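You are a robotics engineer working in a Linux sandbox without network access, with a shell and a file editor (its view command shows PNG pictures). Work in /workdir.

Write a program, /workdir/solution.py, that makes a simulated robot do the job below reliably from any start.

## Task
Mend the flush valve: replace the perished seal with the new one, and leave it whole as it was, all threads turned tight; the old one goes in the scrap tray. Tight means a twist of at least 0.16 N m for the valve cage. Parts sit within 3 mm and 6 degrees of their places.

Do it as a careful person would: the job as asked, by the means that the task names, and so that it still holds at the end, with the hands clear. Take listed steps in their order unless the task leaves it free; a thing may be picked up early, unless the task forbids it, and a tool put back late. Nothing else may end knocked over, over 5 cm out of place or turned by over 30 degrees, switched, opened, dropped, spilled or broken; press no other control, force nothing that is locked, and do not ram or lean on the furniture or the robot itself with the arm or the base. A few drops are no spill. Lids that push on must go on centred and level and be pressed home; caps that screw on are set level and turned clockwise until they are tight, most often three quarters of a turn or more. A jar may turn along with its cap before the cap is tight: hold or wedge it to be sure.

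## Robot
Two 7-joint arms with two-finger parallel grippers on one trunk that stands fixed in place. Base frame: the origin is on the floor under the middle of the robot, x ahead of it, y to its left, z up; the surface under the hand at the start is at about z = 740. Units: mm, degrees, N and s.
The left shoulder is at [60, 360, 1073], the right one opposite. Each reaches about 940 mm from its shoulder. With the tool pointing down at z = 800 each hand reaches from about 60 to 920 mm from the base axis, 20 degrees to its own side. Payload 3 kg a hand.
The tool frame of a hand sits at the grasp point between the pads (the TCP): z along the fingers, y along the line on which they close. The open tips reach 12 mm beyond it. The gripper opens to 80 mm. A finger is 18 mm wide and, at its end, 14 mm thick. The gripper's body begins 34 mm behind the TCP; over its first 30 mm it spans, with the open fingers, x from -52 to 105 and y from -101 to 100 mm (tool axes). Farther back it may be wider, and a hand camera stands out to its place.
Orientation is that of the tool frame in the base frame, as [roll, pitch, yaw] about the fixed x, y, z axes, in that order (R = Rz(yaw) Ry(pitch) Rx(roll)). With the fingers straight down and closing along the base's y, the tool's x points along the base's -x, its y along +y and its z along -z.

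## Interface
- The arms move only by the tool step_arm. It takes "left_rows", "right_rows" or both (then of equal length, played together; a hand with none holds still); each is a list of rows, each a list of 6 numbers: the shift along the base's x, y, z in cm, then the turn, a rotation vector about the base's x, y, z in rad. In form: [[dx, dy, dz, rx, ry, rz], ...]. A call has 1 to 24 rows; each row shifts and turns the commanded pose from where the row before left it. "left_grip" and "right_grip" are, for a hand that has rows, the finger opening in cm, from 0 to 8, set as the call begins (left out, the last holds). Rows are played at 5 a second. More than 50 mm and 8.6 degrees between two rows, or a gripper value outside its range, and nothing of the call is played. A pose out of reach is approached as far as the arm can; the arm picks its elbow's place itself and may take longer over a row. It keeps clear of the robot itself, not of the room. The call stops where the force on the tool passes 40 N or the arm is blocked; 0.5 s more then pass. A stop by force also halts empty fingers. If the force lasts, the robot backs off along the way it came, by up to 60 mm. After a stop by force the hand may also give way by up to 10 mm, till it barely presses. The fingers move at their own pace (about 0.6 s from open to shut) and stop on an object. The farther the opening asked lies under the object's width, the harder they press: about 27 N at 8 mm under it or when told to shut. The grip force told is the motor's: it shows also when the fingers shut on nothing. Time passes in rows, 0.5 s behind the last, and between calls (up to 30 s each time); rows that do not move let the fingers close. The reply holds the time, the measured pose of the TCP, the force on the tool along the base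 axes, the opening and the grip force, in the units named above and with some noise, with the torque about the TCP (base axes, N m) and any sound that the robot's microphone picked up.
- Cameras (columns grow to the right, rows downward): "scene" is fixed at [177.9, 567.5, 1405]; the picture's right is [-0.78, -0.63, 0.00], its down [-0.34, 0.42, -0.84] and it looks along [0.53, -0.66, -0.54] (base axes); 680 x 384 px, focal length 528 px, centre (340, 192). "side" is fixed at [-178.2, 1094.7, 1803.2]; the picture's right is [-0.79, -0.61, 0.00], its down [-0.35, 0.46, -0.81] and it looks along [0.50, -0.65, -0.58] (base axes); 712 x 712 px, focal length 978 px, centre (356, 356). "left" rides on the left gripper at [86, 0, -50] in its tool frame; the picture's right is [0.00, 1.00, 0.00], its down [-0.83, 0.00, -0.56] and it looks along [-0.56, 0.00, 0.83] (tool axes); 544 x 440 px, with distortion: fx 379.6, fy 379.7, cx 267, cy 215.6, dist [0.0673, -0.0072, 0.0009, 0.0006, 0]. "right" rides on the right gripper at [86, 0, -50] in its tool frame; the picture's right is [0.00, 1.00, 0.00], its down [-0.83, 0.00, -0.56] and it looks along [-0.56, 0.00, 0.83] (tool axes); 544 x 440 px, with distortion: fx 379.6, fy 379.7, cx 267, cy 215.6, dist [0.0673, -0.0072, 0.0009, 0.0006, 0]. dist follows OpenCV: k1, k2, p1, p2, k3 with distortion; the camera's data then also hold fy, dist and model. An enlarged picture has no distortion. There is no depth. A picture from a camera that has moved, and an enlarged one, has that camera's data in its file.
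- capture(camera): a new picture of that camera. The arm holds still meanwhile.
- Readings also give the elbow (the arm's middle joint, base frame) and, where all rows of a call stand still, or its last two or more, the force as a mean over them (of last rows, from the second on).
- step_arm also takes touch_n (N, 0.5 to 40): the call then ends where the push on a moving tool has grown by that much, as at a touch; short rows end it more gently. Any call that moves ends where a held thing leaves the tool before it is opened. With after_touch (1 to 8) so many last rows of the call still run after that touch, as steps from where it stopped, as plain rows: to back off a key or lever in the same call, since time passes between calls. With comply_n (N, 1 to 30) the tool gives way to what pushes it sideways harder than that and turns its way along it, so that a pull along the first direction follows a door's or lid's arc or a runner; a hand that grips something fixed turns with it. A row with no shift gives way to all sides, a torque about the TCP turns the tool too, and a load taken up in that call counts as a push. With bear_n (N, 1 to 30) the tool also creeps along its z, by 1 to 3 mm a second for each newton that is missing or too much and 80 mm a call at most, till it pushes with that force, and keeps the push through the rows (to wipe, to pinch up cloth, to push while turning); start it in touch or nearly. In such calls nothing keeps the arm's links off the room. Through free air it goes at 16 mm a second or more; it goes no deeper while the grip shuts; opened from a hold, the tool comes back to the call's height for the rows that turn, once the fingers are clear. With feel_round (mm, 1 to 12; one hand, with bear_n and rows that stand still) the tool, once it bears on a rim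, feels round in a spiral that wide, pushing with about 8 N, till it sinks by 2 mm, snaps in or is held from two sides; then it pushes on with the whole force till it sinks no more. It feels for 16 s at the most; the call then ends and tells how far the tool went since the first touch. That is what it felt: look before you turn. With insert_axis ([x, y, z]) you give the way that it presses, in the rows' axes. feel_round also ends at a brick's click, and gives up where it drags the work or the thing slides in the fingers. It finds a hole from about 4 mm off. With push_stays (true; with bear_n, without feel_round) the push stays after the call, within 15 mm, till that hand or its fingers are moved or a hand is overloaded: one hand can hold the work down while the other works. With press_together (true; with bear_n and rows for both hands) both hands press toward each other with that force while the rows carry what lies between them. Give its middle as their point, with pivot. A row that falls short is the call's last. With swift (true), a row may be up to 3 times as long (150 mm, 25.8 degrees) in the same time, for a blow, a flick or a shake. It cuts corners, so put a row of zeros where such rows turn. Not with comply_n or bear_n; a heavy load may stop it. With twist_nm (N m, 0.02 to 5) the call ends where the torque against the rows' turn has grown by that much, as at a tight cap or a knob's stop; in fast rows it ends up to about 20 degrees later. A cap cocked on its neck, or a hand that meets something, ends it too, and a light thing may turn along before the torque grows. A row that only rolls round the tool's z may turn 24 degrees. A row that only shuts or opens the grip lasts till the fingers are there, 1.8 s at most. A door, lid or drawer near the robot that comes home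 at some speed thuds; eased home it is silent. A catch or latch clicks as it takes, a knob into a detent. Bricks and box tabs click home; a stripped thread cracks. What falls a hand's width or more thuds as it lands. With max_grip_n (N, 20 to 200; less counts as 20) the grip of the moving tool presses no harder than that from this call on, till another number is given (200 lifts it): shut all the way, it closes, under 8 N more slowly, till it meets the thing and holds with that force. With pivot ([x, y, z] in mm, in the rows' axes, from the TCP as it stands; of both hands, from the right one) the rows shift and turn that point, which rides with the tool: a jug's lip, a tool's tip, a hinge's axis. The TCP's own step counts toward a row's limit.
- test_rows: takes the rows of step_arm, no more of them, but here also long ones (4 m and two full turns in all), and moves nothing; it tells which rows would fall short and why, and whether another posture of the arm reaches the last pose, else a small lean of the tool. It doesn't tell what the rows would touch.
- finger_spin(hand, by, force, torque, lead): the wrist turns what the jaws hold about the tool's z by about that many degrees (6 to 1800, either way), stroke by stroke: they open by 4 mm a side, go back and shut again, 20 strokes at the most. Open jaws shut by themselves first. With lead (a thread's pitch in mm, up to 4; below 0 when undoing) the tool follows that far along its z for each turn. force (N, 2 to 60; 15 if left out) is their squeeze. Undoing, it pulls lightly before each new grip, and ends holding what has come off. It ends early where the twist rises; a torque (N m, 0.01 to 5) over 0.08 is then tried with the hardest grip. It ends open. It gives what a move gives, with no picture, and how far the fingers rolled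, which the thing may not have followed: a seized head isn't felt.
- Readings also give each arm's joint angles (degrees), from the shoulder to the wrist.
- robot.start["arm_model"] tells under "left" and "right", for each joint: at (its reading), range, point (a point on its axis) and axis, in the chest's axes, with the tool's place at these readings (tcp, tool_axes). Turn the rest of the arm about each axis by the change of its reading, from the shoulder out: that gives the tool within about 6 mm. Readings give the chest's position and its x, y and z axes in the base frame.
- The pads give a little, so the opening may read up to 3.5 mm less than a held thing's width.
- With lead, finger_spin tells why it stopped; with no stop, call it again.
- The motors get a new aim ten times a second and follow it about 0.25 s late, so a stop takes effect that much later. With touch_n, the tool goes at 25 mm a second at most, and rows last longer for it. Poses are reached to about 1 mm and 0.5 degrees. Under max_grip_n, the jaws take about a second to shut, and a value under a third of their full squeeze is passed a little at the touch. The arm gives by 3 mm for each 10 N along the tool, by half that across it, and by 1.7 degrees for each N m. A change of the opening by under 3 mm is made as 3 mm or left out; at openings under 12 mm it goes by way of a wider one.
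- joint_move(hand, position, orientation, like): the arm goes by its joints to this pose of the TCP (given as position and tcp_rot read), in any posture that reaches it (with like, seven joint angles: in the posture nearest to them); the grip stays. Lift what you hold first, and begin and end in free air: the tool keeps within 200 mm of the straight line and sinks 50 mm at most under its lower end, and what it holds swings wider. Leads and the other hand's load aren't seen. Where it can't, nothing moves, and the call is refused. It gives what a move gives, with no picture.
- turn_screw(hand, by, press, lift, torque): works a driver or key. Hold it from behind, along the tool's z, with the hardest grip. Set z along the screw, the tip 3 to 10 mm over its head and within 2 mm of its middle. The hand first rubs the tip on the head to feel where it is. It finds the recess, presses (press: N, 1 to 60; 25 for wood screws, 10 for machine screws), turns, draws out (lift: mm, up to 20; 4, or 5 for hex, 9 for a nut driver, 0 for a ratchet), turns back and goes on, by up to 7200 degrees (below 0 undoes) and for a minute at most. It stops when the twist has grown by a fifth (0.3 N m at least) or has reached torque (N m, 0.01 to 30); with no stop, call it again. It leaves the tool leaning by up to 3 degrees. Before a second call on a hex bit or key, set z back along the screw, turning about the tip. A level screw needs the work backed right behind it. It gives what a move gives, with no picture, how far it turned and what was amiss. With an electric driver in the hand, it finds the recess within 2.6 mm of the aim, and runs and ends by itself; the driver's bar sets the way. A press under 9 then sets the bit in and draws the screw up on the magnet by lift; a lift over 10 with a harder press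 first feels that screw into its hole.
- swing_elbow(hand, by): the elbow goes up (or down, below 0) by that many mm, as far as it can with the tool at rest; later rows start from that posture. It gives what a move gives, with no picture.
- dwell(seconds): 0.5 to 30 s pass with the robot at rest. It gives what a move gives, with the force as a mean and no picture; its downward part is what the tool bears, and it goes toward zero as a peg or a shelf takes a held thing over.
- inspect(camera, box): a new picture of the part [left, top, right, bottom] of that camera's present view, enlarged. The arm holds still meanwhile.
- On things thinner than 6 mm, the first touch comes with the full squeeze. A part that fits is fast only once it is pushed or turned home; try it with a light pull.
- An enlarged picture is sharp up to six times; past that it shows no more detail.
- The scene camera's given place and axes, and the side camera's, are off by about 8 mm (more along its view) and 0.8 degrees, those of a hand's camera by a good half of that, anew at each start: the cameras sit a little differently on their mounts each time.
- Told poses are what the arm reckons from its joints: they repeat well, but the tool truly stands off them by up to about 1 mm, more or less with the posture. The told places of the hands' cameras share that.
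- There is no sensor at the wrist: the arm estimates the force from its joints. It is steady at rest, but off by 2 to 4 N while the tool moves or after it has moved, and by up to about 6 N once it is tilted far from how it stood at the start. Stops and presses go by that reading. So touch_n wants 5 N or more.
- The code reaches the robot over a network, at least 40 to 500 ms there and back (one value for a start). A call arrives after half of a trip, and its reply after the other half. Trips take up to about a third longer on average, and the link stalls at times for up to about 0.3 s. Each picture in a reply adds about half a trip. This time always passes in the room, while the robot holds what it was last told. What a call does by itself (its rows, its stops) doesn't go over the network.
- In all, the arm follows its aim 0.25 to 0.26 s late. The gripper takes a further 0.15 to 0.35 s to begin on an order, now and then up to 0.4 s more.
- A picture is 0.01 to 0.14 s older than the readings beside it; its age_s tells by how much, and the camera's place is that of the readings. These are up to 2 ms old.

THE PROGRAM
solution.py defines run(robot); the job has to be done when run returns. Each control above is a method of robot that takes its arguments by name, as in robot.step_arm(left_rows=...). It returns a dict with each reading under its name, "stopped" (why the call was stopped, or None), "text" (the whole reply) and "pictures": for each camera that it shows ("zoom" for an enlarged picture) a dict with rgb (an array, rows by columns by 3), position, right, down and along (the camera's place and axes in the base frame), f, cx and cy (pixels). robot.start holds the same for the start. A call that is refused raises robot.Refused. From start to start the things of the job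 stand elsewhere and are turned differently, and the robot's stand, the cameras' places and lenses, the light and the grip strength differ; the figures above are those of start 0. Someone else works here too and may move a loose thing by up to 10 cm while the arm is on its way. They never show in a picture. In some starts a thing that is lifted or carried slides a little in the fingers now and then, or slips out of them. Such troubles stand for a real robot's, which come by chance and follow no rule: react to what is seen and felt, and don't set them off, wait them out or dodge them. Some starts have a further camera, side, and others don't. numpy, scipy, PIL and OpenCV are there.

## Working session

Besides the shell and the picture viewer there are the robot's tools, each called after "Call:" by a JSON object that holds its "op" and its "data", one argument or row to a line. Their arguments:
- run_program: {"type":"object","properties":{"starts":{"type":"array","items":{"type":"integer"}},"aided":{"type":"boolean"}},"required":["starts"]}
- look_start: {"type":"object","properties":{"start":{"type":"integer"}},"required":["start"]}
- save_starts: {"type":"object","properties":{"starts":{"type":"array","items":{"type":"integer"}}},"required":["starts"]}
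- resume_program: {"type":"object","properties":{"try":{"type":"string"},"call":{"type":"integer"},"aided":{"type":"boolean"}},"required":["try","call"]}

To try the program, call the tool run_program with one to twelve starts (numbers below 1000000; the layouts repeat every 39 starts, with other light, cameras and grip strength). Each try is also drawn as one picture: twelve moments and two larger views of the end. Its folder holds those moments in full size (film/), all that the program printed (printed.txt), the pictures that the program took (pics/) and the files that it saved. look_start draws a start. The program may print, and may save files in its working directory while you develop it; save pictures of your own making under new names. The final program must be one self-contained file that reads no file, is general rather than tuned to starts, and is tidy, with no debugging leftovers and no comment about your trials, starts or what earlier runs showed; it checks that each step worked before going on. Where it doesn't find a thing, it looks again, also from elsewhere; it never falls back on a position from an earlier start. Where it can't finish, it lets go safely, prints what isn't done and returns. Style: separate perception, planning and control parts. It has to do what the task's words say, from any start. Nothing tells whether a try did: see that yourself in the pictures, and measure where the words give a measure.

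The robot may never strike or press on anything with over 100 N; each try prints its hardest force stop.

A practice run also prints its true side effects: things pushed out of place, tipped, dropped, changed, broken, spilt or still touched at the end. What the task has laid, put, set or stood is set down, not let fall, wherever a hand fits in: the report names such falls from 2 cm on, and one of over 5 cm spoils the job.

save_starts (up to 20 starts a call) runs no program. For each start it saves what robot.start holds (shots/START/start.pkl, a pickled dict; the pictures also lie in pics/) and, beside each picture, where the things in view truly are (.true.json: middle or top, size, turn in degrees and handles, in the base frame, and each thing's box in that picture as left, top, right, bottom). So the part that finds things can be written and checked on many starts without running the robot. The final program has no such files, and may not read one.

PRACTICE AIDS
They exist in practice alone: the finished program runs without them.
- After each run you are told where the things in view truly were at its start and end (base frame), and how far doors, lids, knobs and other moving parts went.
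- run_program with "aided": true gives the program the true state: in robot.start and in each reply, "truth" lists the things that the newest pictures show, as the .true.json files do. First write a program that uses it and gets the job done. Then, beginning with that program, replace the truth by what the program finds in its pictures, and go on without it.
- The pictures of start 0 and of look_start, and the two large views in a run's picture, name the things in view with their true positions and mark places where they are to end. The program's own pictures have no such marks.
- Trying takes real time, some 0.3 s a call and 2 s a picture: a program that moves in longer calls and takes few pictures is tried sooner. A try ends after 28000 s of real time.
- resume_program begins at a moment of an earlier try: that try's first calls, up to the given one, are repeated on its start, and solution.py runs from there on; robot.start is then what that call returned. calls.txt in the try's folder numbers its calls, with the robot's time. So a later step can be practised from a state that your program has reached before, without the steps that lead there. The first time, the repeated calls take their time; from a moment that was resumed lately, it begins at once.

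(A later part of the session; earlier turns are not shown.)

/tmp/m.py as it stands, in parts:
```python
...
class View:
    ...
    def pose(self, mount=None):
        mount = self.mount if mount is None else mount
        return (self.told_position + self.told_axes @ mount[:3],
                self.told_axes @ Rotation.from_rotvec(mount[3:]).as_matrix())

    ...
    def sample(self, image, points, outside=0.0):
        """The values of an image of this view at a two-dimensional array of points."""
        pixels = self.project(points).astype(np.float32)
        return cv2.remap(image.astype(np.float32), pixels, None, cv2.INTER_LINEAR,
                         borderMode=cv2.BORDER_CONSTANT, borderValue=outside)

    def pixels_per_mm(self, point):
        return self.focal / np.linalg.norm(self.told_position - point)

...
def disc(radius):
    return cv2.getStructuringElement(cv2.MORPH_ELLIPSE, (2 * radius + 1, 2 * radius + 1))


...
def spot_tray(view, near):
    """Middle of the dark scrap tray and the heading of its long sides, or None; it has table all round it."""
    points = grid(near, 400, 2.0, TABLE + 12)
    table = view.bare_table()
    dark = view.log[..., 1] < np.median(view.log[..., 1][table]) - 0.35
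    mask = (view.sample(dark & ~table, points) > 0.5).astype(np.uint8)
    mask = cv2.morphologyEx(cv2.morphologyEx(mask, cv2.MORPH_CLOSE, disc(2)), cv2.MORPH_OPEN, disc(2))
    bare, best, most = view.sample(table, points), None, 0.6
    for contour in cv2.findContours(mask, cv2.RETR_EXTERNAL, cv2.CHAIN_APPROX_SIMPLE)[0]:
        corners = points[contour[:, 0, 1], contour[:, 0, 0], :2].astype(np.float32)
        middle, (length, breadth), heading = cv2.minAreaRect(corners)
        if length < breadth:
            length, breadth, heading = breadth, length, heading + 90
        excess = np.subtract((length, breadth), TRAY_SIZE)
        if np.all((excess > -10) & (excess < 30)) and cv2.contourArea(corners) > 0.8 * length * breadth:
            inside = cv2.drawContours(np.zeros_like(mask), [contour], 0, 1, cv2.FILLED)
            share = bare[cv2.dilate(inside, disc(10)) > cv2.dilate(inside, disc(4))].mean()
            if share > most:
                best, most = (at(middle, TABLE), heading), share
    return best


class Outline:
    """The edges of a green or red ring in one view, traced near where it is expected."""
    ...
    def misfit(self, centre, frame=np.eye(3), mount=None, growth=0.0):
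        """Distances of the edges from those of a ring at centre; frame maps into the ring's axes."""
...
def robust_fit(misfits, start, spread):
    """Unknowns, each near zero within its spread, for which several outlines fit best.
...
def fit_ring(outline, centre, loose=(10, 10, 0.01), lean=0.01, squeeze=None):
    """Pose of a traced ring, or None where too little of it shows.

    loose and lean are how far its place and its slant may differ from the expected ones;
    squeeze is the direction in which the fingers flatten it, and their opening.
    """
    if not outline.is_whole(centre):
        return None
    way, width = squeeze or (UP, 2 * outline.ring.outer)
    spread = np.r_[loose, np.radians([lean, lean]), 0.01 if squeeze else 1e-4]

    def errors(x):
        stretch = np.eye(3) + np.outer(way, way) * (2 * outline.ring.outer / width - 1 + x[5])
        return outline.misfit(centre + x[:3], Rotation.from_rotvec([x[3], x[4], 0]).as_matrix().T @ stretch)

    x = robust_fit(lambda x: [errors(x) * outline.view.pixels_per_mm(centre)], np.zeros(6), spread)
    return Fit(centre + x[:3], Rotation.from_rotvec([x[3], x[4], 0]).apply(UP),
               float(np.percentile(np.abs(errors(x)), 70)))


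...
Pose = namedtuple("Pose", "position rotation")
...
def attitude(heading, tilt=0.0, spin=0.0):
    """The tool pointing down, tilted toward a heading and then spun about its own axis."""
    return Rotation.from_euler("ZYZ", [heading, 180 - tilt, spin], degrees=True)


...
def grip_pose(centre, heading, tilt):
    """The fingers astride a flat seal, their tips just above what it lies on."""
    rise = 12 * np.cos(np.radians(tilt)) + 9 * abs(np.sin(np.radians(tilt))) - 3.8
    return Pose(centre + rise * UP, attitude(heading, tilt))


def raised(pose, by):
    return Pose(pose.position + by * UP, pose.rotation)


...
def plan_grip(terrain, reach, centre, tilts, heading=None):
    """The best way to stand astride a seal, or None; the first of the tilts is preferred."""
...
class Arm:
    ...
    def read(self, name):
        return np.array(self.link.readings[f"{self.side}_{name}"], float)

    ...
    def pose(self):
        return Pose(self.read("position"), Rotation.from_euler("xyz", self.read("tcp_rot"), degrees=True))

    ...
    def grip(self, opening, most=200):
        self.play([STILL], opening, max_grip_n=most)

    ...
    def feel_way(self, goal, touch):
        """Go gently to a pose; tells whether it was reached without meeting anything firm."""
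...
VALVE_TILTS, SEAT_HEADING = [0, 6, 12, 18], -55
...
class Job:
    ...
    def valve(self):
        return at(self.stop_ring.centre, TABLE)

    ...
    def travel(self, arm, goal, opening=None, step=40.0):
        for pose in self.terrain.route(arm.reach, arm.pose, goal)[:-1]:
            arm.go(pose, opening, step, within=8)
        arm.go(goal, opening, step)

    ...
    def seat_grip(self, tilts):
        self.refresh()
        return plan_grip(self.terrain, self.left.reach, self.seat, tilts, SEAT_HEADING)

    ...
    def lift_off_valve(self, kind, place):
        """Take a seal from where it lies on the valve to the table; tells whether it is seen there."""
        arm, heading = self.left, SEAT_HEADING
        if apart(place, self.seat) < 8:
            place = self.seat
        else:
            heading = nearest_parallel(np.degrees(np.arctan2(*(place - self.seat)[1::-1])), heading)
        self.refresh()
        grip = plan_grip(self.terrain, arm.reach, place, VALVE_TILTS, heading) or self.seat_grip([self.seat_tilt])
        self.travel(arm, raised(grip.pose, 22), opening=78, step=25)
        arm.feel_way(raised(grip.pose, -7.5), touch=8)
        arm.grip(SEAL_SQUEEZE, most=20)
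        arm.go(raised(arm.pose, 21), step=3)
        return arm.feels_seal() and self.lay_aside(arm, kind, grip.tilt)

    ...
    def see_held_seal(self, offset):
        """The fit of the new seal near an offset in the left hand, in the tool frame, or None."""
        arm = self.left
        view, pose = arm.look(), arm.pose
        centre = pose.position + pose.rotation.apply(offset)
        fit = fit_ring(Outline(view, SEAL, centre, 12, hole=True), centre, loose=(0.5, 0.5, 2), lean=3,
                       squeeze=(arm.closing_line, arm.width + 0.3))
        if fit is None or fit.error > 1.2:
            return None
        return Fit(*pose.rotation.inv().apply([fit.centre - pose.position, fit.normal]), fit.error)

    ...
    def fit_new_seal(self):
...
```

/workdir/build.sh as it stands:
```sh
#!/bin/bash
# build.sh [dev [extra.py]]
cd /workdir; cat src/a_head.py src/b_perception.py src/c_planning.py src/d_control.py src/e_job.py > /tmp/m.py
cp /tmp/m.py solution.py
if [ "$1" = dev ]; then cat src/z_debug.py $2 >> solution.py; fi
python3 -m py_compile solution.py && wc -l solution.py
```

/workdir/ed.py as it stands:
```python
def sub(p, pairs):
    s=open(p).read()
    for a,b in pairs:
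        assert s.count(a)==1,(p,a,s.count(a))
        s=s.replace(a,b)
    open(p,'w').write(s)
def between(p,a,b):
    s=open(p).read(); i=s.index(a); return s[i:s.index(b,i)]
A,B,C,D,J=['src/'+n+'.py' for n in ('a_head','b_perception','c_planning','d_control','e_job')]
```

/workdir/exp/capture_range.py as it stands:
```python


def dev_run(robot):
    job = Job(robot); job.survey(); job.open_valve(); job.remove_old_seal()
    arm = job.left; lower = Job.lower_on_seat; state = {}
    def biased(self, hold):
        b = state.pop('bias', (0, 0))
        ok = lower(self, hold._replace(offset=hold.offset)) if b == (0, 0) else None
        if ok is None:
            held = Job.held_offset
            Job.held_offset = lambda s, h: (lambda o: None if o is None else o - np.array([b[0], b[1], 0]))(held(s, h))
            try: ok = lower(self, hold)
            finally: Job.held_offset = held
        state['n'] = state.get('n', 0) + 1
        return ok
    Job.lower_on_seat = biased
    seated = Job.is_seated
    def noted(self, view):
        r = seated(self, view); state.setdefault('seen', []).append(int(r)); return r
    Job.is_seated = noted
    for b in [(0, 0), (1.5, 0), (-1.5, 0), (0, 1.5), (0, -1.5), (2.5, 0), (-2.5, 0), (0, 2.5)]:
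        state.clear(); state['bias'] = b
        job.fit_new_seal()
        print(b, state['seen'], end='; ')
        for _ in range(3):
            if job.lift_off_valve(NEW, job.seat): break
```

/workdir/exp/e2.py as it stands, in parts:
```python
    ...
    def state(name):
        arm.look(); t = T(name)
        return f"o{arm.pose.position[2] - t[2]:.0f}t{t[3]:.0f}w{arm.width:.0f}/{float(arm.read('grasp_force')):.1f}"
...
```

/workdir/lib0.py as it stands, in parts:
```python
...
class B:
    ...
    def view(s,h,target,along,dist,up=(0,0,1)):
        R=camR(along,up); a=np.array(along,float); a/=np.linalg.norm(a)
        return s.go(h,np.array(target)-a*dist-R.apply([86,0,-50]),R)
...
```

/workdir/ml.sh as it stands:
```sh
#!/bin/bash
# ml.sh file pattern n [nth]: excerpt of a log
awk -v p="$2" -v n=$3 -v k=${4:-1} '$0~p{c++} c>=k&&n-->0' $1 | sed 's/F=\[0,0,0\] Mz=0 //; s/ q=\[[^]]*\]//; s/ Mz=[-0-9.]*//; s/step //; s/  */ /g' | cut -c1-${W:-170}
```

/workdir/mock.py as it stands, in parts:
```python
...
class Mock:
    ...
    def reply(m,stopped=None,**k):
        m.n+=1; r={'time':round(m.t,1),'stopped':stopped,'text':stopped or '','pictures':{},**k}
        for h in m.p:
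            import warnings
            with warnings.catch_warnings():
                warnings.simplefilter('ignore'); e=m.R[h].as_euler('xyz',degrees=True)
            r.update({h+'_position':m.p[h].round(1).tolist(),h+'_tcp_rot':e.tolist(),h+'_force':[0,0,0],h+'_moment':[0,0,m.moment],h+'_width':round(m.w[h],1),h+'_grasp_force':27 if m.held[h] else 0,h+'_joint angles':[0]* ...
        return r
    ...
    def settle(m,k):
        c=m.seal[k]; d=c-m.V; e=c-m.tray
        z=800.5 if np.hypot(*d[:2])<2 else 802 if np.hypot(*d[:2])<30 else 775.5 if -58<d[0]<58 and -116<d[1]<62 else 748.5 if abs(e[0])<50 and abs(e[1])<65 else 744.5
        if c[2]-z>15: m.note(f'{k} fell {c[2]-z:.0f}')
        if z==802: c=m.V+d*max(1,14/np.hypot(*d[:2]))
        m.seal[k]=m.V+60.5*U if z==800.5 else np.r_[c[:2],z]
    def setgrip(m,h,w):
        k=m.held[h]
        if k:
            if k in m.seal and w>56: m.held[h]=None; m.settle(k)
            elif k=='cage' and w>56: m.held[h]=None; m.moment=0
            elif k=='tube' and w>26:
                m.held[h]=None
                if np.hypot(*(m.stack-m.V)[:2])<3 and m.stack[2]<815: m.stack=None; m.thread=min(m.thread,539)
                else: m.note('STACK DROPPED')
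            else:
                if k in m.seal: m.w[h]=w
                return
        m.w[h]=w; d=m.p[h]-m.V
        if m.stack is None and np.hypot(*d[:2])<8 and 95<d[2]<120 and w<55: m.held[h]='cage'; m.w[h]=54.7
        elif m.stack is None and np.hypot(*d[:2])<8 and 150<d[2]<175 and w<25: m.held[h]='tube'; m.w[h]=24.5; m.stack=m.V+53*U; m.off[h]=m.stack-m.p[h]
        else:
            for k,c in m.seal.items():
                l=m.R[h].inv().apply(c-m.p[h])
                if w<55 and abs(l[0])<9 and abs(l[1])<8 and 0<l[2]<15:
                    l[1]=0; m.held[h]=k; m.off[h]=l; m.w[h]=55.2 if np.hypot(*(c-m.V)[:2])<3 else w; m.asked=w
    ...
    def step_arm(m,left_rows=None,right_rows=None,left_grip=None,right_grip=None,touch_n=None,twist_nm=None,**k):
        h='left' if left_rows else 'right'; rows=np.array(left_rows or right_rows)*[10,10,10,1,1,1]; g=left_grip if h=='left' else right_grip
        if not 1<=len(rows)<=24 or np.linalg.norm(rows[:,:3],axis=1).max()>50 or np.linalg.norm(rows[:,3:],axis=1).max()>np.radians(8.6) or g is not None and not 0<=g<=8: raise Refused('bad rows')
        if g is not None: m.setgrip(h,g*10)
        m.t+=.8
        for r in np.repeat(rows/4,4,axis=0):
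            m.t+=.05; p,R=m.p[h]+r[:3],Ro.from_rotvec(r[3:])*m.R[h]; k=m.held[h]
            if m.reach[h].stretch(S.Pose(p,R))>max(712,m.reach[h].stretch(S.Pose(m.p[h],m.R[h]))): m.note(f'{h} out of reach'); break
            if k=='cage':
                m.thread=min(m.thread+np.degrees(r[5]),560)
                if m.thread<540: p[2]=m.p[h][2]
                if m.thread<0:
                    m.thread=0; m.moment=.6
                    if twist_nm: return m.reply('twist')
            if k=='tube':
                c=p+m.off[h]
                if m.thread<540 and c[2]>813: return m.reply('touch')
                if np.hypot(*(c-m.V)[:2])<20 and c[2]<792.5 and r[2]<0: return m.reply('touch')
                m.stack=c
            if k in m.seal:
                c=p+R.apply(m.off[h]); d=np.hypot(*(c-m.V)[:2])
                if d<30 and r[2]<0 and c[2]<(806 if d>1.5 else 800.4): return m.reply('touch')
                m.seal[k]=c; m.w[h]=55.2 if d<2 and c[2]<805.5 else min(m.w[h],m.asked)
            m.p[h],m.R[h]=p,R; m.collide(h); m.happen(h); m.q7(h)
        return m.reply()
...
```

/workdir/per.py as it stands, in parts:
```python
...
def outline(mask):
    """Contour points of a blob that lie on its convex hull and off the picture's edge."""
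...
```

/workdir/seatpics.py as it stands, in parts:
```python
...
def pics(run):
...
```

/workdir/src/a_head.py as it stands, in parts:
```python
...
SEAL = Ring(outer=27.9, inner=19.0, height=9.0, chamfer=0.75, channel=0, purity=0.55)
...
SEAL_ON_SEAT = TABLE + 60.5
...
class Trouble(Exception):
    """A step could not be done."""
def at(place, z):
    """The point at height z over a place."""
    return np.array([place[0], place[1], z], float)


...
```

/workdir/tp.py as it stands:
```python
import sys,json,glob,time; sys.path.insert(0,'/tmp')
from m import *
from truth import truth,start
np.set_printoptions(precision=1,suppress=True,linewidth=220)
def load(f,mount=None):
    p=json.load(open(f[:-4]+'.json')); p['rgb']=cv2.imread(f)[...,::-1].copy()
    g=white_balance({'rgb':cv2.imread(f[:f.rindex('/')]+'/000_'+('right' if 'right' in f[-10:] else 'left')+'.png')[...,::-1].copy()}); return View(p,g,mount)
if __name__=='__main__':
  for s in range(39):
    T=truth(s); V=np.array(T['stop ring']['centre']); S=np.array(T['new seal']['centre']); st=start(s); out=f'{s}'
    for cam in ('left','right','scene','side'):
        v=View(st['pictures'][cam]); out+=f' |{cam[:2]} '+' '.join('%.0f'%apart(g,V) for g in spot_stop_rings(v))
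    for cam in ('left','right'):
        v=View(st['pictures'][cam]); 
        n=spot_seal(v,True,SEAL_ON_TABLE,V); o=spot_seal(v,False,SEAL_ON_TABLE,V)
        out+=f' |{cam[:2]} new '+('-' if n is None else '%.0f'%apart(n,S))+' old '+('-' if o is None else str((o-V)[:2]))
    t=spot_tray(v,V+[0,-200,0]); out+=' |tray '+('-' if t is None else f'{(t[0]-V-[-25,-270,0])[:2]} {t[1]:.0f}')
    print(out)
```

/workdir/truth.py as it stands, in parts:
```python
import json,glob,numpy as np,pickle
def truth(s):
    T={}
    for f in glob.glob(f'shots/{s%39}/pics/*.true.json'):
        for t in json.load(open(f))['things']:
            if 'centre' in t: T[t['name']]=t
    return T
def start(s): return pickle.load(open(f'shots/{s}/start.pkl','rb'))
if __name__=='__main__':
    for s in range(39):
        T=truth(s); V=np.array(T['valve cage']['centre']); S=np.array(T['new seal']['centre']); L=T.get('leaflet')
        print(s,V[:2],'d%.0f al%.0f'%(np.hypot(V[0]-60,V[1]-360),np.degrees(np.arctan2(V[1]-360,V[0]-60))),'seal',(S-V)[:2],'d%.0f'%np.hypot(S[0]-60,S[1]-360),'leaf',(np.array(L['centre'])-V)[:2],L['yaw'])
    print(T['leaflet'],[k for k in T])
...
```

```bash
cd /workdir && export OMP_NUM_THREADS=1 && cat > heldfit.py <<'EOF'
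import re,glob,sys
from seatpics import *
import tp
def fit2(outline, centre, way, width, loose, lean, sp):
    spread = np.r_[loose, np.radians([lean, lean]), sp]
    def errors(x):
        stretch = np.eye(3) + np.outer(way, way) * (2 * outline.ring.outer / width - 1 + x[5])
        return outline.misfit(centre + x[:3], Rotation.from_rotvec([x[3], x[4], 0]).as_matrix().T @ stretch)
    x = robust_fit(lambda x: [errors(x) * outline.view.pixels_per_mm(centre)], np.zeros(6), spread)
    return centre+x[:3], np.degrees(np.hypot(x[3],x[4])), 55.8/(55.8/width+x[5]), np.percentile(np.abs(errors(x)),70)
for run in sys.argv[1:]:
    L=open(f'runs/{run}/log.txt').read()
    caps=re.findall(r'capt (\w) n0 p=\S+ h=(\S+) tl=(\S+) .*? w=([\d.]+)/',L)
    offs=[np.fromstring(m,sep=' ') for m in re.findall(r'-> fetch_new_seal: \(\[([^]]*)\]',L)]
    n=0
    for (f,h,p,st),(_,hd,tl,w) in zip(pics('runs/'+run),caps):
        if h!='l' or float(w)>45: continue
        if n>=9: break
        off=offs[n//3]; n+=1
        R=attitude(float(hd),float(tl)); v=load(f,st['mountl']); c=p+R.apply(off); o=Outline(v,SEAL,c,12,hole=True); s=f"{f[-12:-9]} w{w} "
        for sp in (0.01,0.1):
            q,lean,wd,e=fit2(o,c,R.apply([0,1,0]),float(w)+.3,(.5,.5,2),3,sp); s+=f"| {(R.inv().apply(q-p)-off).round(1)} l{lean:.1f} w{wd:.1f} e{e:.2f} "
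        print(s.replace('  ',' '))
EOF
./build.sh dev >/dev/null; python3 heldfit.py 031_start202 031_start211 031_start226
```

```text
137 w38.4 | [ 1.2 0.2 -0.4] l0.5 w38.9 e0.11 | [ 1.2 0.2 -0.3] l0.5 w38.9 e0.12 
140 w38.4 | [ 1.2 0.3 -0.3] l0.9 w39.1 e0.13 | [ 1.  0.3 -0.1] l0.9 w39.3 e0.14 
144 w38.4 | [ 1.5 0.3 -0. ] l0.8 w39.0 e0.16 | [1.2 0.3 0.1] l0.8 w39.2 e0.17 
177 w38.8 | [ 1.6 0.2 -0.5] l0.7 w39.5 e0.10 | [ 1.4 0.2 -0.3] l0.6 w39.6 e0.11 
180 w38.8 | [ 1.4 0. -0.6] l0.6 w39.4 e0.16 | [ 1.2 0. -0.4] l0.6 w39.6 e0.17 
185 w38.8 | [ 1.4 0.1 -0.4] l0.6 w39.4 e0.14 | [ 1.2 0.1 -0.3] l0.6 w39.5 e0.15 
217 w38.4 | [ 1.6 0.2 -0.8] l0.7 w39.1 e0.11 | [ 1.4 0.2 -0.6] l0.6 w39.3 e0.12 
220 w38.4 | [ 1.6 0.1 -0.6] l0.6 w39.2 e0.17 | [ 1.3 0.1 -0.4] l0.5 w39.4 e0.18 
225 w38.4 | [1.9 0.3 3.8] l2.8 w39.4 e0.11 | [1.5 0.3 4.1] l3.0 w39.7 e0.12 
136 w38.1 | [ 0.6 0.3 -0.4] l0.3 w39.2 e0.10 | [0.1 0.3 0. ] l0.1 w39.6 e0.09 
139 w38.1 | [0.6 0.4 0. ] l0.2 w39.4 e0.14 | [0. 0.4 0.5] l0.2 w39.9 e0.12 
145 w38.1 | [ 0.7 0.2 -0.6] l0.3 w39.3 e0.16 | [ 0.  0.2 -0.1] l0.4 w39.8 e0.16 
178 w38.5 | [ 0.2 -0.1 0.3] l0.3 w39.0 e0.09 | [ 0.1 -0.1 0.4] l0.2 w39.1 e0.09 
181 w38.5 | [-0.1 0.3 0.7] l0.1 w39.0 e0.13 | [-0.2 0.3 0.8] l0.0 w39.1 e0.12 
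187 w38.5 | [-0. -0.  0.8] l0.1 w39.0 e0.17 | [-0.2 -0.  0.9] l0.2 w39.1 e0.16 
219 w37.0 | [ 1.2 0.2 -0.5] l0.8 w38.9 e0.16 | [0. 0.2 0.4] l0.2 w39.8 e0.08 
223 w38.5 | [-0.1 0.1 0.7] l0.1 w39.0 e0.09 | [-0.2 0.1 0.8] l0.1 w39.1 e0.09 
228 w38.5 | [0.1 0.3 0.9] l0.3 w39.0 e0.16 | [-0.1 0.3 1. ] l0.2 w39.1 e0.17 
136 w36.5 | [ 1.9 0.3 -1.4] l1.1 w38.7 e0.35 | [-0.  0.3 0.1] l0.7 w40.7 e0.07 
139 w38.5 | [0.4 0.1 0.1] l0.2 w39.7 e0.12 | [-0.2 0.2 0.5] l0.3 w40.2 e0.10 
145 w38.5 | [0.7 0. 0.1] l0.3 w39.6 e0.16 | [0.1 0.1 0.6] l0.3 w40.1 e0.16 
180 w38.9 | [ 0.2 -0.  0.6] l0.3 w39.9 e0.09 | [-0.2 -0.  0.9] l0.2 w40.2 e0.08 
183 w38.8 | [0.3 0.1 0.7] l0.5 w39.8 e0.11 | [-0.2 0.1 1.1] l0.5 w40.2 e0.10 
188 w38.8 | [0.4 0. 0.7] l0.3 w39.9 e0.13 | [-0.1 0.  1.1] l0.6 w40.2 e0.12 
221 w38.9 | [ 0.3 -0.2 -0. ] l0.7 w39.7 e0.09 | [-0. -0.2 0.2] l0.7 w39.9 e0.09 
224 w38.8 | [ 0.3 0.2 -0.3] l1.0 w39.7 e0.12 | [-0.1 0.2 0. ] l1.0 w40.0 e0.12 
229 w38.8 | [ 0.  0.1 -0. ] l1.0 w39.6 e0.14 | [-0.3 0.1 0.3] l1.1 w39.9 e0.13 
```

```bash
cd /workdir && python3 - <<'EOF'
from ed import *
sub(B,[('0.01 if squeeze else 1e-4','0.1 if squeeze else 1e-4')])
sub(J,[('squeeze=(arm.closing_line, arm.width + 0.3))','squeeze=(arm.closing_line, arm.width + 1))')])
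s=open('mock.py').read()
s=s.replace("if d<30 and r[2]<0 and c[2]<(806 if d>1.5 else 800.4): return m.reply('touch')","if d<30 and r[2]<0 and c[2]<806.5: return m.reply('touch')")
s=s.replace("z=800.5 if np.hypot(*d[:2])<2 else","z=800.5 if np.hypot(*d[:2])<2.5 else")
open('mock.py','w').write(s)
EOF
./build.sh dev; export OMP_NUM_THREADS=1 OPENBLAS_NUM_THREADS=1; timeout 575 python3 mock.py 2>&1 | awk '$2!="OK" || NF>4'; echo done
```

```text
1535 solution.py
done
```

```bash
cd /workdir && export OMP_NUM_THREADS=1 OPENBLAS_NUM_THREADS=1; ls -t /tmp/mock | wc -l; for e in "23 move:new:100:-25:-55" "23 move:new:100:60:-50" "23 move:new:100:0:-100" "13 move:new:100:0:-100" "9 move:new:100:0:-100" "0 12 drop:new:815" "0 7 askew:new:800:12:0" "0 30 drop:old:760:1" "4 move:tray:0:-60:70" "5 slide:tube:6"; do echo "-- $e"; timeout 200 python3 mock.py $e 2>&1 | cut -c1-250; done
```

```text
195
-- 23 move:new:100:-25:-55
23 OK 283c 485s  event move:new:100:-25:-55@99
-- 23 move:new:100:60:-50
23 OK 282c 484s  event move:new:100:60:-50@99; right HITS box[ 200. -560.    0.]@127
-- 23 move:new:100:0:-100
23 OK 291c 494s  event move:new:100:0:-100@99
-- 13 move:new:100:0:-100
13 OK 207c 364s  event move:new:100:0:-100@97
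-- 9 move:new:100:0:-100
9 OK 207c 358s  event move:new:100:0:-100@97
-- 0 12 drop:new:815
0 OK 230c 380s  new fell 76@110; event drop:new:815@110
12 OK 230c 383s  new fell 76@110; event drop:new:815@110; left out of reach@119
-- 0 7 askew:new:800:12:0
0 FAIL 282c 453s The seals could not be swapped: the new seal does not go on its seat.
Not done: put the new seal in. new fell 25@111; event askew:new:800:12:0@111; left HITS cyl[ 0.  0. 28.]@121; left HITS cyl[14.  0. 62.]@122; left HITS cyl[ 0.  0. 24.]@196; left HITS box[ -58. -116.    0.]@196; left HITS cyl[ 0.  0. 32.]@196
7 FAIL 281c 451s The seals could not be swapped: the new seal does not go on its seat.
Not done: put the new seal in. new fell 23@111; event askew:new:800:12:0@111; left HITS cyl[ 0.  0. 28.]@120; left HITS cyl[14.  0. 62.]@121; left HITS cyl[ 0.  0. 24.]@195; left HITS box[ -58. -116.    0.]@195; left HITS cyl[ 0.  0. 32.]@195
-- 0 30 drop:old:760:1
0 OK 213c 366s  old fell 16@188; event drop:old:760:1@188
30 OK 213c 367s  old fell 16@188; event drop:old:760:1@188
-- 4 move:tray:0:-60:70
4 FAIL 216c 367s Stopped: the scrap tray was not found.
Not done: lay the old seal in the scrap tray. event move:tray:0:-60:70@187
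-- 5 slide:tube:6
5 OK 203c 355s  event slide:tube:6@79
```

```bash
cd /workdir && export OMP_NUM_THREADS=1 OPENBLAS_NUM_THREADS=1; sed -i 's/abs(l\[1\])<8 and 0<l\[2\]<15/abs(l[1])<8 and -5<l[2]<15/' mock.py; python3 mock.py 0 7 askew:new:800:12:0 | cut -c1-300; PICS=1 python3 mock.py 4 move:tray:0:-60:70 >/dev/null; W=150 ./ml.sh /tmp/mock/4/log.txt "== find_tray" 12 2; ls /tmp/mock/4_*right.png | tail -7
```

```text
0 FAIL 282c 453s The seals could not be swapped: the new seal does not go on its seat.
Not done: put the new seal in. new fell 25@111; event askew:new:800:12:0@111; left HITS cyl[ 0.  0. 28.]@121; left HITS cyl[14.  0. 62.]@122; left HITS cyl[ 0.  0. 24.]@196; left HITS box[ -58. -116.    0.]@196; left HITS cyl[ 0.  0. 32.]@196
7 FAIL 281c 451s The seals could not be swapped: the new seal does not go on its seat.
Not done: put the new seal in. new fell 23@111; event askew:new:800:12:0@111; left HITS cyl[ 0.  0. 28.]@120; left HITS cyl[14.  0. 62.]@121; left HITS cyl[ 0.  0. 24.]@195; left HITS box[ -58. -116.    0.]@195; left HITS cyl[ 0.  0. 32.]@195
== find_tray (call 198, t=349.5)
[199] 351.5 r n6 p=[638.0,-138.0,1040.0] h=-0.0 tl=0.0 w=64.0/0 
[200] 353.1 r n4 p=[537.7,-167.2,1070.0] h=22.0 tl=10.0 w=64.0/0 
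[202] 353.9 capt r n0 p=[537.7,-167.2,1070.0] h=22.0 tl=10.0 w=64.0/0 
 -> spot_tray: None
[203] 355.5 r n4 p=[501.6,-185.4,1070.0] h=-8.5 tl=10.0 w=64.0/0 
[205] 356.3 capt r n0 p=[501.6,-185.4,1070.0] h=-8.5 tl=10.0 w=64.0/0 
 -> spot_tray: None
[206] 358.7 r n8 p=[537.9,-107.8,1070.0] h=51.4 tl=10.0 w=64.0/0 
[208] 359.5 capt r n0 p=[537.9,-107.8,1070.0] h=51.4 tl=10.0 w=64.0/0 
 -> spot_tray: None
[209] 361.3 r n5 p=[650.9,-241.7,1070.0] h=46.1 tl=10.0 w=64.0/0 
/tmp/mock/4_184_right.png
/tmp/mock/4_197_right.png
/tmp/mock/4_201_right.png
/tmp/mock/4_204_right.png
/tmp/mock/4_207_right.png
/tmp/mock/4_210_right.png
/tmp/mock/4_213_right.png
```

```bash
cd /workdir && W=150 ./ml.sh /tmp/mock/0/log.txt "== lift_off_valve" 22 2; python3 - <<'EOF'
import cv2,numpy as np
im=[cv2.resize(cv2.imread(f'/tmp/mock/4_{n}_right.png'),None,fx=.6,fy=.6) for n in (184,201,204)]
cv2.imwrite('/tmp/a.png',np.hstack(im))
EOF
```

```text
== lift_off_valve (call 119, t=194.1)
 -> plan_grip: None
 -> plan_grip: G[710. -20.01 808.7 ]h-55t0
[120] 195.5 l n3 g78.0 p=[710.1,-20.0,830.7] h=-55.3 tl=0.0 w=78.0/0 
[121] 197.9 l n8 p=[710.0,-20.0,801.2] h=-55.3 tl=0.0 w=78.0/0 
[122] 198.9 l n1 g37.0 p=[710.0,-20.0,801.2] h=-55.3 tl=0.0 w=37.0/0 
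[123] 201.3 l n8 p=[710.0,-20.0,822.2] h=-55.3 tl=0.0 w=37.0/0 
 -> lift_off_valve: False
 -> plan_grip: G[710. -20.01 808.7 ]h-55t0
[125] 202.8 l n1 g69.0 p=[710.0,-20.0,835.0] h=-55.3 tl=0.0 w=69.0/0 
[126] 204.0 l n2 g69.0 p=[710.0,-20.0,883.7] h=-55.3 tl=0.0 w=69.0/0 
[128] 204.8 capt l n0 p=[710.0,-20.0,883.7] h=-55.3 tl=0.0 w=69.0/0 
 -> fit_ring: F[725.1 -20.6 800.5]lean0.0e0.48
 -> is_seated: False
 -> spot_on_valve: [723.15 -17.67 802.74]
== lift_off_valve (call 128, t=204.8)
 -> plan_grip: None
 -> plan_grip: G[710. -20.01 808.7 ]h-55t0
[129] 206.2 l n3 g78.0 p=[710.0,-20.0,830.7] h=-55.3 tl=0.0 w=78.0/0 
[130] 208.6 l n8 p=[710.0,-20.1,801.2] h=-55.3 tl=0.0 w=78.0/0 
[131] 209.6 l n1 g37.0 p=[710.0,-20.1,801.2] h=-55.3 tl=0.0 w=37.0/0 
[132] 212.0 l n8 p=[710.0,-20.1,822.2] h=-55.3 tl=0.0 w=37.0/0 
```

View /tmp/a.png

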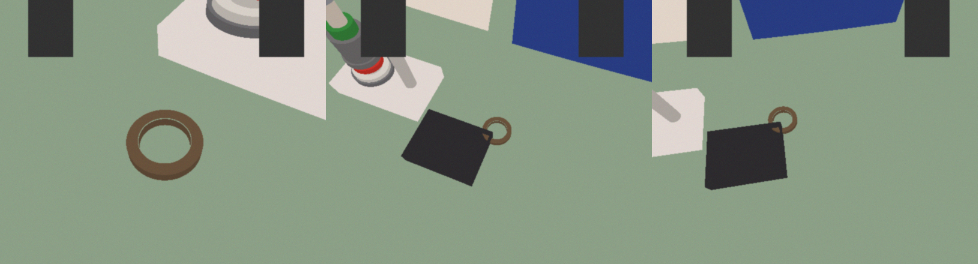

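```bash
cd /workdir && export OMP_NUM_THREADS=1 OPENBLAS_NUM_THREADS=1; python3 - <<'EOF'
from ed import *
sub(B,[('''    mask = cv2.morphologyEx(cv2.morphologyEx(mask, cv2.MORPH_CLOSE, disc(2)), cv2.MORPH_OPEN, disc(2))
    bare, best, most = view.sample(table, points), None, 0.6
    for contour in cv2.findContours(mask, cv2.RETR_EXTERNAL, cv2.CHAIN_APPROX_SIMPLE)[0]:
''','''    mask = cv2.morphologyEx(mask, cv2.MORPH_CLOSE, disc(2))
    trimmed = [cv2.morphologyEx(mask, cv2.MORPH_OPEN, disc(r)) for r in (2, 5)]  # the wider cuts a seal off
    contours = [c for t in trimmed for c in cv2.findContours(t, cv2.RETR_EXTERNAL, cv2.CHAIN_APPROX_SIMPLE)[0]]
    bare, best, most = view.sample(table, points), None, 0.6
    for contour in contours:
''')])
sub(J,[('''        grip = plan_grip(self.terrain, arm.reach, place, VALVE_TILTS, heading) or self.seat_grip([self.seat_tilt])
        self.travel(arm, raised(grip.pose, 22), opening=78, step=25)
        arm.feel_way(raised(grip.pose, -7.5), touch=8)
''','''        grip = (plan_grip(self.terrain, arm.reach, place, VALVE_TILTS, heading)
                or plan_grip(self.terrain, arm.reach, at(place, SEAL_ON_SEAT + 14), VALVE_TILTS, heading))
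        if grip is None:
            raise Trouble(f"the left hand cannot get at the {kind.name} on the valve")
        self.travel(arm, raised(grip.pose, 22), opening=78, step=25)
        depth = grip_pose(place, heading, grip.tilt).position[2] - 7.5
        arm.feel_way(Pose(at(grip.pose.position, depth), grip.pose.rotation), touch=8)
''')])
s=open('mock.py').read()
s=s.replace("abs(l[1])<8 and -5<l[2]<15","abs(l[1])<12 and -5<l[2]<15"); open('mock.py','w').write(s)
s=open('exp/capture_range.py').read()
s=s.replace("[(0, 0), (1.5, 0), (-1.5, 0), (0, 1.5), (0, -1.5), (2.5, 0), (-2.5, 0), (0, 2.5)]","BIASES[int(robot.start['truth_id']) if 0 else int(abs(job.valve[0] + job.valve[1]) / 50 + .5) % 3]")
s=s.replace("BIASES[int(robot.start['truth_id']) if 0 else int","BIASES[int")
s=s.replace("        job.fit_new_seal()\n        print(b, state['seen'], end='; ')","        try: job.fit_new_seal()\n        except Trouble as e: print(b, state['seen'], e); return\n        print(b, state['seen'], end='; ')")
s+='''BIASES = [[(5, 0), (0, -10), (-16, 0), (20, 20), (0, 45), (-45, 0)], [(0, 5), (-10, 0), (0, -16), (-20, 20), (45, 0), (30, 30)], [(-5, -5), (10, 0), (0, 16), (20, -20), (-35, 35), (0, -40)]]
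'''
open('exp/askew.py','w').write(s)
EOF
./build.sh dev; python3 mock.py 0 7 askew:new:800:12:0 | cut -c1-200;  python3 mock.py 4 move:tray:0:-60:70 | cut -c1-200; ./build.sh dev exp/askew.py
```

```text
1541 solution.py
0 OK 240c 397s  new fell 25@111; event askew:new:800:12:0@111; left HITS cyl[ 0.  0. 32.]@122
7 OK 238c 392s  new fell 23@111; event askew:new:800:12:0@111; left HITS cyl[ 0.  0. 32.]@121
4 OK 227c 387s  event move:tray:0:-60:70@187
1569 solution.py
```

Call:
{"op": "run_program", "data": {
  "starts": [214,199,202,212,225,198],
  "aided": true
}}

```text
start 214: the program ran to its end; ended at 774 s after 491 calls; force stops 0; side effects: none; picture: runs/032_start214/film.png
truly, at the start (base frame, mm): new seal middle [600.0, 292.0, 744.0], turned -99.0 degrees; lift tube middle [610.0, 80.0, 856.0], turned -90.0 degrees; stop ring middle [610.0, 80.0, 874.0], turned -90.0 degrees; flush button middle [610.0, 80.0, 916.0], turned -90.0 degrees; valve cage middle [610.0, 80.0, 819.0], turned -90.0 degrees; perished seal middle [610.0, 80.0, 800.0], turned -90.0 degrees; scrap tray top [585.0, -190.0, 744.0], turned -90.0 degrees; scrap tray middle [585.0, -190.0, 752.0], turned -90.0 degrees; tool box lid middle [954.0, -370.0, 907.0], turned to -0.0 degrees (shut 0.0, open 105.0); leaflet middle [919.0, 183.0, 873.0], turned -93.0 degrees
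truly, at the end (base frame, mm): new seal middle [685.0, 55.0, 762.0], turned -14.0 degrees; lift tube middle [610.0, 79.0, 854.0], turned -90.0 degrees; float middle [609.0, 79.0, 825.0], turned -90.0 degrees; stop ring middle [610.0, 80.0, 880.0], turned 117.0 degrees; flush button middle [610.0, 79.0, 914.0], turned -90.0 degrees; valve cage middle [610.0, 80.0, 825.0], turned 116.0 degrees; perished seal middle [465.0, 80.0, 744.0], turned -68.0 degrees; scrap tray top [585.0, -190.0, 744.0], turned -90.0 degrees; leaflet middle [919.0, 183.0, 873.0], turned -93.0 degrees; scrap tray middle [585.0, -190.0, 752.0], turned -90.0 degrees
truly, parts that move: tool box lid turns from 0 (shut) to 105 (open) degrees: -0 at the start, -0 to -0 on the way, -0 at the end
(-5, -5) [0, 1]; (10, 0) [0, 1]; (0, 16) [0, 1]; (20, -20) [0, 1]; (-35, 35) [0] neither hand finds a way to the new seal

start 199: the program ran to its end; ended at 756 s after 563 calls; force stops 0; side effects: fv tube is still touched; picture: runs/032_start199/film.png
truly, at the start (base frame, mm): new seal middle [589.0, 236.0, 744.0], turned -155.0 degrees; lift tube middle [660.0, 130.0, 856.0], turned -90.0 degrees; stop ring middle [660.0, 130.0, 874.0], turned -90.0 degrees; flush button middle [660.0, 130.0, 916.0], turned -90.0 degrees; valve cage middle [660.0, 130.0, 819.0], turned -90.0 degrees; perished seal middle [660.0, 130.0, 800.0], turned -90.0 degrees; scrap tray top [635.0, -140.0, 744.0], turned -90.0 degrees; scrap tray middle [635.0, -140.0, 752.0], turned -90.0 degrees; tool box lid middle [1004.0, -320.0, 907.0], turned to -0.0 degrees (shut 0.0, open 105.0)
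truly, at the end (base frame, mm): new seal middle [514.0, 251.0, 744.0], turned 86.0 degrees; lift tube middle [511.0, -138.0, 836.0], turned -105.0 degrees; stop ring middle [511.0, -137.0, 842.0], turned 102.0 degrees; flush button middle [511.0, -137.0, 896.0], turned -105.0 degrees; valve cage middle [510.0, -138.0, 787.0], turned 103.0 degrees; perished seal middle [517.0, 130.0, 744.0], turned -85.0 degrees; scrap tray top [635.0, -140.0, 744.0], turned -90.0 degrees; scrap tray middle [635.0, -140.0, 752.0], turned -90.0 degrees; leaflet middle [962.0, 196.0, 873.0], turned -104.0 degrees
truly, parts that move: tool box lid turns from 0 (shut) to 105 (open) degrees: -0 at the start, -0 to -0 on the way, -0 at the end
(0, 5) [0, 1]; (-10, 0) [0, 1]; (0, -16) [0, 1]; (-20, 20) [0, 1]; (45, 0) [0, 1]; (30, 30) [0, 1];

start 202: the program ran to its end; ended at 399 s after 279 calls; force stops 0; side effects: fv tube is still touched; picture: runs/032_start202/film.png
truly, at the start (base frame, mm): new seal middle [770.0, 97.0, 744.0], turned 94.0 degrees; lift tube middle [760.0, -70.0, 856.0], turned -90.0 degrees; stop ring middle [760.0, -70.0, 874.0], turned -90.0 degrees; flush button middle [760.0, -70.0, 916.0], turned -90.0 degrees; valve cage middle [760.0, -70.0, 819.0], turned -90.0 degrees; perished seal middle [760.0, -70.0, 800.0], turned -90.0 degrees; scrap tray top [735.0, -340.0, 744.0], turned -90.0 degrees; scrap tray middle [735.0, -340.0, 752.0], turned -90.0 degrees
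truly, at the end (base frame, mm): new seal middle [780.0, -54.0, 794.0], turned 92.0 degrees; lift tube middle [610.0, -340.0, 836.0], turned -105.0 degrees; stop ring middle [610.0, -340.0, 842.0], turned 100.0 degrees; flush button middle [610.0, -340.0, 896.0], turned -105.0 degrees; valve cage middle [610.0, -340.0, 787.0], turned 100.0 degrees; perished seal middle [615.0, -70.0, 744.0], turned -82.0 degrees; scrap tray top [735.0, -340.0, 744.0], turned -90.0 degrees; scrap tray middle [735.0, -340.0, 752.0], turned -90.0 degrees; leaflet middle [1047.0, -21.0, 873.0], turned -87.0 degrees
(-5, -5) [0, 1]; (10, 0) [0, 1]; (0, 16) [0] the left arm falls 15 mm short of a pose

start 212: the program ran to its end; ended at 480 s after 274 calls; force stops 0; side effects: fv tube is still touched; picture: runs/032_start212/film.png
truly, at the start (base frame, mm): new seal middle [632.0, 304.0, 744.0], turned -66.0 degrees; lift tube middle [760.0, 30.0, 856.0], turned -90.0 degrees; stop ring middle [760.0, 30.0, 874.0], turned -90.0 degrees; flush button middle [760.0, 30.0, 916.0], turned -90.0 degrees; valve cage middle [760.0, 30.0, 819.0], turned -90.0 degrees; perished seal middle [760.0, 30.0, 800.0], turned -90.0 degrees; scrap tray top [735.0, -240.0, 744.0], turned -90.0 degrees
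truly, at the end (base frame, mm): new seal middle [783.0, 17.0, 794.0], turned -70.0 degrees; lift tube middle [758.0, 28.0, 920.0], turned -90.0 degrees; stop ring middle [759.0, 27.0, 923.0], turned 105.0 degrees; flush button middle [758.0, 28.0, 980.0], turned -90.0 degrees; valve cage middle [758.0, 27.0, 868.0], turned 106.0 degrees; perished seal middle [614.0, 30.0, 744.0], turned -66.0 degrees; scrap tray top [735.0, -240.0, 744.0], turned -90.0 degrees; leaflet middle [947.0, 182.0, 873.0], turned -90.0 degrees; scrap tray middle [735.0, -240.0, 752.0], turned -90.0 degrees
(0, 5) [0, 1]; (-10, 0) [0, 0] the stack does not go back on the valve

start 225: the program ran to its end; ended at 249 s after 129 calls; force stops 1, the hardest at 40 N; side effects: fv seal is still touched; fv tube is still touched; picture: runs/032_start225/film.png
truly, at the start (base frame, mm): new seal middle [785.0, 290.0, 744.0], turned -176.0 degrees; lift tube middle [810.0, 130.0, 856.0], turned -90.0 degrees; stop ring middle [810.0, 130.0, 874.0], turned -90.0 degrees; flush button middle [810.0, 130.0, 916.0], turned -90.0 degrees; valve cage middle [810.0, 130.0, 819.0], turned -90.0 degrees; perished seal middle [810.0, 130.0, 800.0], turned -90.0 degrees; scrap tray top [785.0, -140.0, 744.0], turned -90.0 degrees
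truly, at the end (base frame, mm): new seal middle [809.0, 132.0, 807.0], turned 169.0 degrees; lift tube middle [660.0, -140.0, 836.0], turned -105.0 degrees; stop ring middle [660.0, -140.0, 842.0], turned 98.0 degrees; flush button middle [660.0, -139.0, 896.0], turned -104.0 degrees; valve cage middle [660.0, -140.0, 787.0], turned 98.0 degrees; perished seal middle [666.0, 129.0, 744.0], turned -69.0 degrees; scrap tray top [785.0, -140.0, 744.0], turned -90.0 degrees; scrap tray middle [785.0, -140.0, 752.0], turned -90.0 degrees; leaflet middle [1006.0, 186.0, 873.0], turned -98.0 degrees
(0, 5) [0] the left arm was stopped: stopped in row 3 (left hand): the force on the tool passed its limit at 40 N (the readings are from after the stop); the commanded pose is now the measured one

start 198: the program ran to its end; ended at 388 s after 256 calls; force stops 0; side effects: fv tube is still touched; picture: runs/032_start198/film.png
truly, at the start (base frame, mm): new seal middle [600.0, 275.0, 744.0], turned 3.0 degrees; lift tube middle [610.0, 30.0, 856.0], turned -90.0 degrees; stop ring middle [610.0, 30.0, 874.0], turned -90.0 degrees; flush button middle [610.0, 30.0, 916.0], turned -90.0 degrees; valve cage middle [610.0, 30.0, 819.0], turned -90.0 degrees; perished seal middle [610.0, 30.0, 800.0], turned -90.0 degrees; scrap tray top [585.0, -240.0, 744.0], turned -90.0 degrees; scrap tray middle [585.0, -240.0, 752.0], turned -90.0 degrees; tool box lid middle [954.0, -420.0, 907.0], turned to -0.0 degrees (shut 0.0, open 105.0)
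truly, at the end (base frame, mm): new seal middle [627.0, 9.0, 794.0], turned 12.0 degrees; lift tube middle [610.0, 27.0, 919.0], turned -90.0 degrees; stop ring middle [610.0, 27.0, 922.0], turned 109.0 degrees; flush button middle [609.0, 27.0, 979.0], turned -90.0 degrees; valve cage middle [610.0, 27.0, 867.0], turned 108.0 degrees; perished seal middle [465.0, 29.0, 744.0], turned -144.0 degrees; scrap tray top [585.0, -240.0, 744.0], turned -90.0 degrees; leaflet middle [891.0, 38.0, 873.0], turned -76.0 degrees; scrap tray middle [585.0, -240.0, 752.0], turned -90.0 degrees
truly, parts that move: tool box lid turns from 0 (shut) to 105 (open) degrees: -0 at the start, -0 to -0 on the way, -0 at the end
(0, 5) [0, 1]; (-10, 0) [0] the stack does not go back on the valve
```

```bash
cd /workdir && cat > tl.sh <<'EOF'
#!/bin/bash
# tl.sh RUN PATTERN N [back]: N lines from the last (or back-th last) match on
f=runs/$1/log.txt; n=$(grep -n "$2" $f | tail -${4:-1} | head -1 | cut -d: -f1)
tail -n +$n $f | head -$3 | sed 's/ q=\[[^]]*\]//; s/ Mz=[^ ]*//; s/step //; s/ n[0-9]* / /; s/ \(liftube\|flubutt\|storing\|valcage\|flofloa\|leaflea\|scrtray\)\[[^ ]*//g; s/^ *-> /> /; s/stopped in row [0-9]* ([a-z]* hand): //' | cut -c1-${W:-160}
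EOF
chmod +x tl.sh; echo 225; ./tl.sh 032_start225 "is_seated" 14; echo 202;  ./tl.sh 032_start202 "is_seated" 14; echo 198; ./tl.sh 032_start198 "is_seated" 22
```

```text
225
> is_seated: False
> spot_on_valve: [813.01 136.53 803.9 ]
== lift_off_valve (call 125, t=241.2)
> plan_grip: G[810.28 130.48 808.7 ]h-57t0
[126] 243.2 l g78.0 p=[810.5,130.7,830.6] h=-57.2 tl=0.3 F=[-2.7,0.5,1.5] w=78.1/0.0  
[127] 245.6 l p=[810.2,130.7,801.6] h=-56.7 tl=0.2 F=[-1.4,-0.2,-2.3] w=78.1/0.0  
[128] 247.2 l g37.0 p=[812.1,132.2,803.9] h=-56.6 tl=0.2 F=[-0.8,4.4,3.7] w=54.0/20.6  newseal[811,134,804]y169t11
[129] 248.6 l p=[810.6,130.5,808.5] h=-56.6 tl=0.2 F=[-4.0,0.4,4.2] w=40.0/6.1 the force on the tool passed its limit at 40 N (the readings are from after the  
202
> is_seated: False
> spot_on_valve: [778.78 -53.2  792.16]
== lift_off_valve (call 274, t=385.2)
> plan_grip: None
> plan_grip: G[778.78 -53.2  824.89]h-70t18
[275] 387.3 l g78.0 p=[779.0,-53.7,846.2] h=-69.8 tl=17.6 F=[-1.6,1.2,-1.7] w=77.5/0.0  
[276] 390.1 l p=[777.6,-54.1,813.0] h=-70.2 tl=18.1 F=[-0.7,1.8,-0.4] w=77.5/0.6 the force on the tool changed by as much as was asked; the commanded pose now l
[277] 391.1 l p=[777.8,-54.2,812.3] h=-70.2 tl=18.0 F=[-4.4,1.7,-0.5] w=77.9/0.3 the force on the tool changed by as much as was asked; the commanded pose now l
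[278] 396.7 l g37.0 p=[765.5,-59.3,811.8] h=-71.2 tl=17.7 F=[-38.1,3.9,5.2] w=50.3/16.6 
[279] 399.0 l p=[779.0,-53.6,834.1] h=-69.9 tl=18.2 F=[-0.4,1.7,-2.1] w=36.6/0.0 
198
> is_seated: False
> spot_on_valve: None
== fetch_new_seal (call 199, t=305.4)
== stand_astride (call 199, t=305.4)
== search (call 199, t=305.4)
[200] 307.0 l p=[609.6,29.6,1040.7] h=-55.7 tl=0.2 F=[-0.8,-1.8,-1.1] w=69.1/0.1 
[201] 308.8 l p=[400.2,141.4,1058.6] h=-33.2 tl=9.8 F=[0.0,-1.2,0.0] w=69.1/0.0 
[203] 309.9 capt l p=[400.2,141.4,1059.4] h=-33.2 tl=10.0 F=[-0.6,-1.7,0.1] w=69.1/0.0  
> spot_seal: None
[204] 312.6 l p=[535.8,276.1,1059.6] h=-9.7 tl=9.8 F=[-1.6,0.0,0.5] w=69.1/0.1 
[206] 313.7 capt l p=[535.8,276.0,1059.7] h=-9.7 tl=9.8 F=[-1.7,0.0,0.4] w=69.1/0.0  
> spot_seal: None
[207] 317.0 l p=[690.6,120.4,1060.7] h=-71.6 tl=10.2 F=[-0.5,0.0,1.1] w=69.1/0.1  
[209] 318.1 capt l p=[690.5,120.4,1060.5] h=-71.6 tl=10.3 F=[-0.4,-0.1,1.0] w=69.1/0.1  
> spot_seal: None
[210] 321.4 l p=[416.2,-30.0,1058.4] h=-47.5 tl=9.8 F=[0.5,0.1,-1.7] w=69.1/0.1 
[212] 322.4 capt l p=[416.2,-30.0,1058.5] h=-47.5 tl=9.8 F=[0.4,0.2,-1.7] w=69.1/0.1  
> spot_seal: None
[213] 325.6 l p=[394.6,399.5,1060.3] h=6.8 tl=10.2 F=[-0.5,-1.9,-1.8] w=69.1/0.0  
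[215] 326.7 capt l p=[395.8,399.2,1059.9] h=6.6 tl=10.2 F=[-0.8,-1.3,-1.7] w=69.1/0.1  
> spot_seal: None
[216] 330.0 l p=[624.7,-11.5,1059.9] h=6.6 tl=10.2 F=[-0.7,0.0,-0.7] w=69.1/0.0 
```

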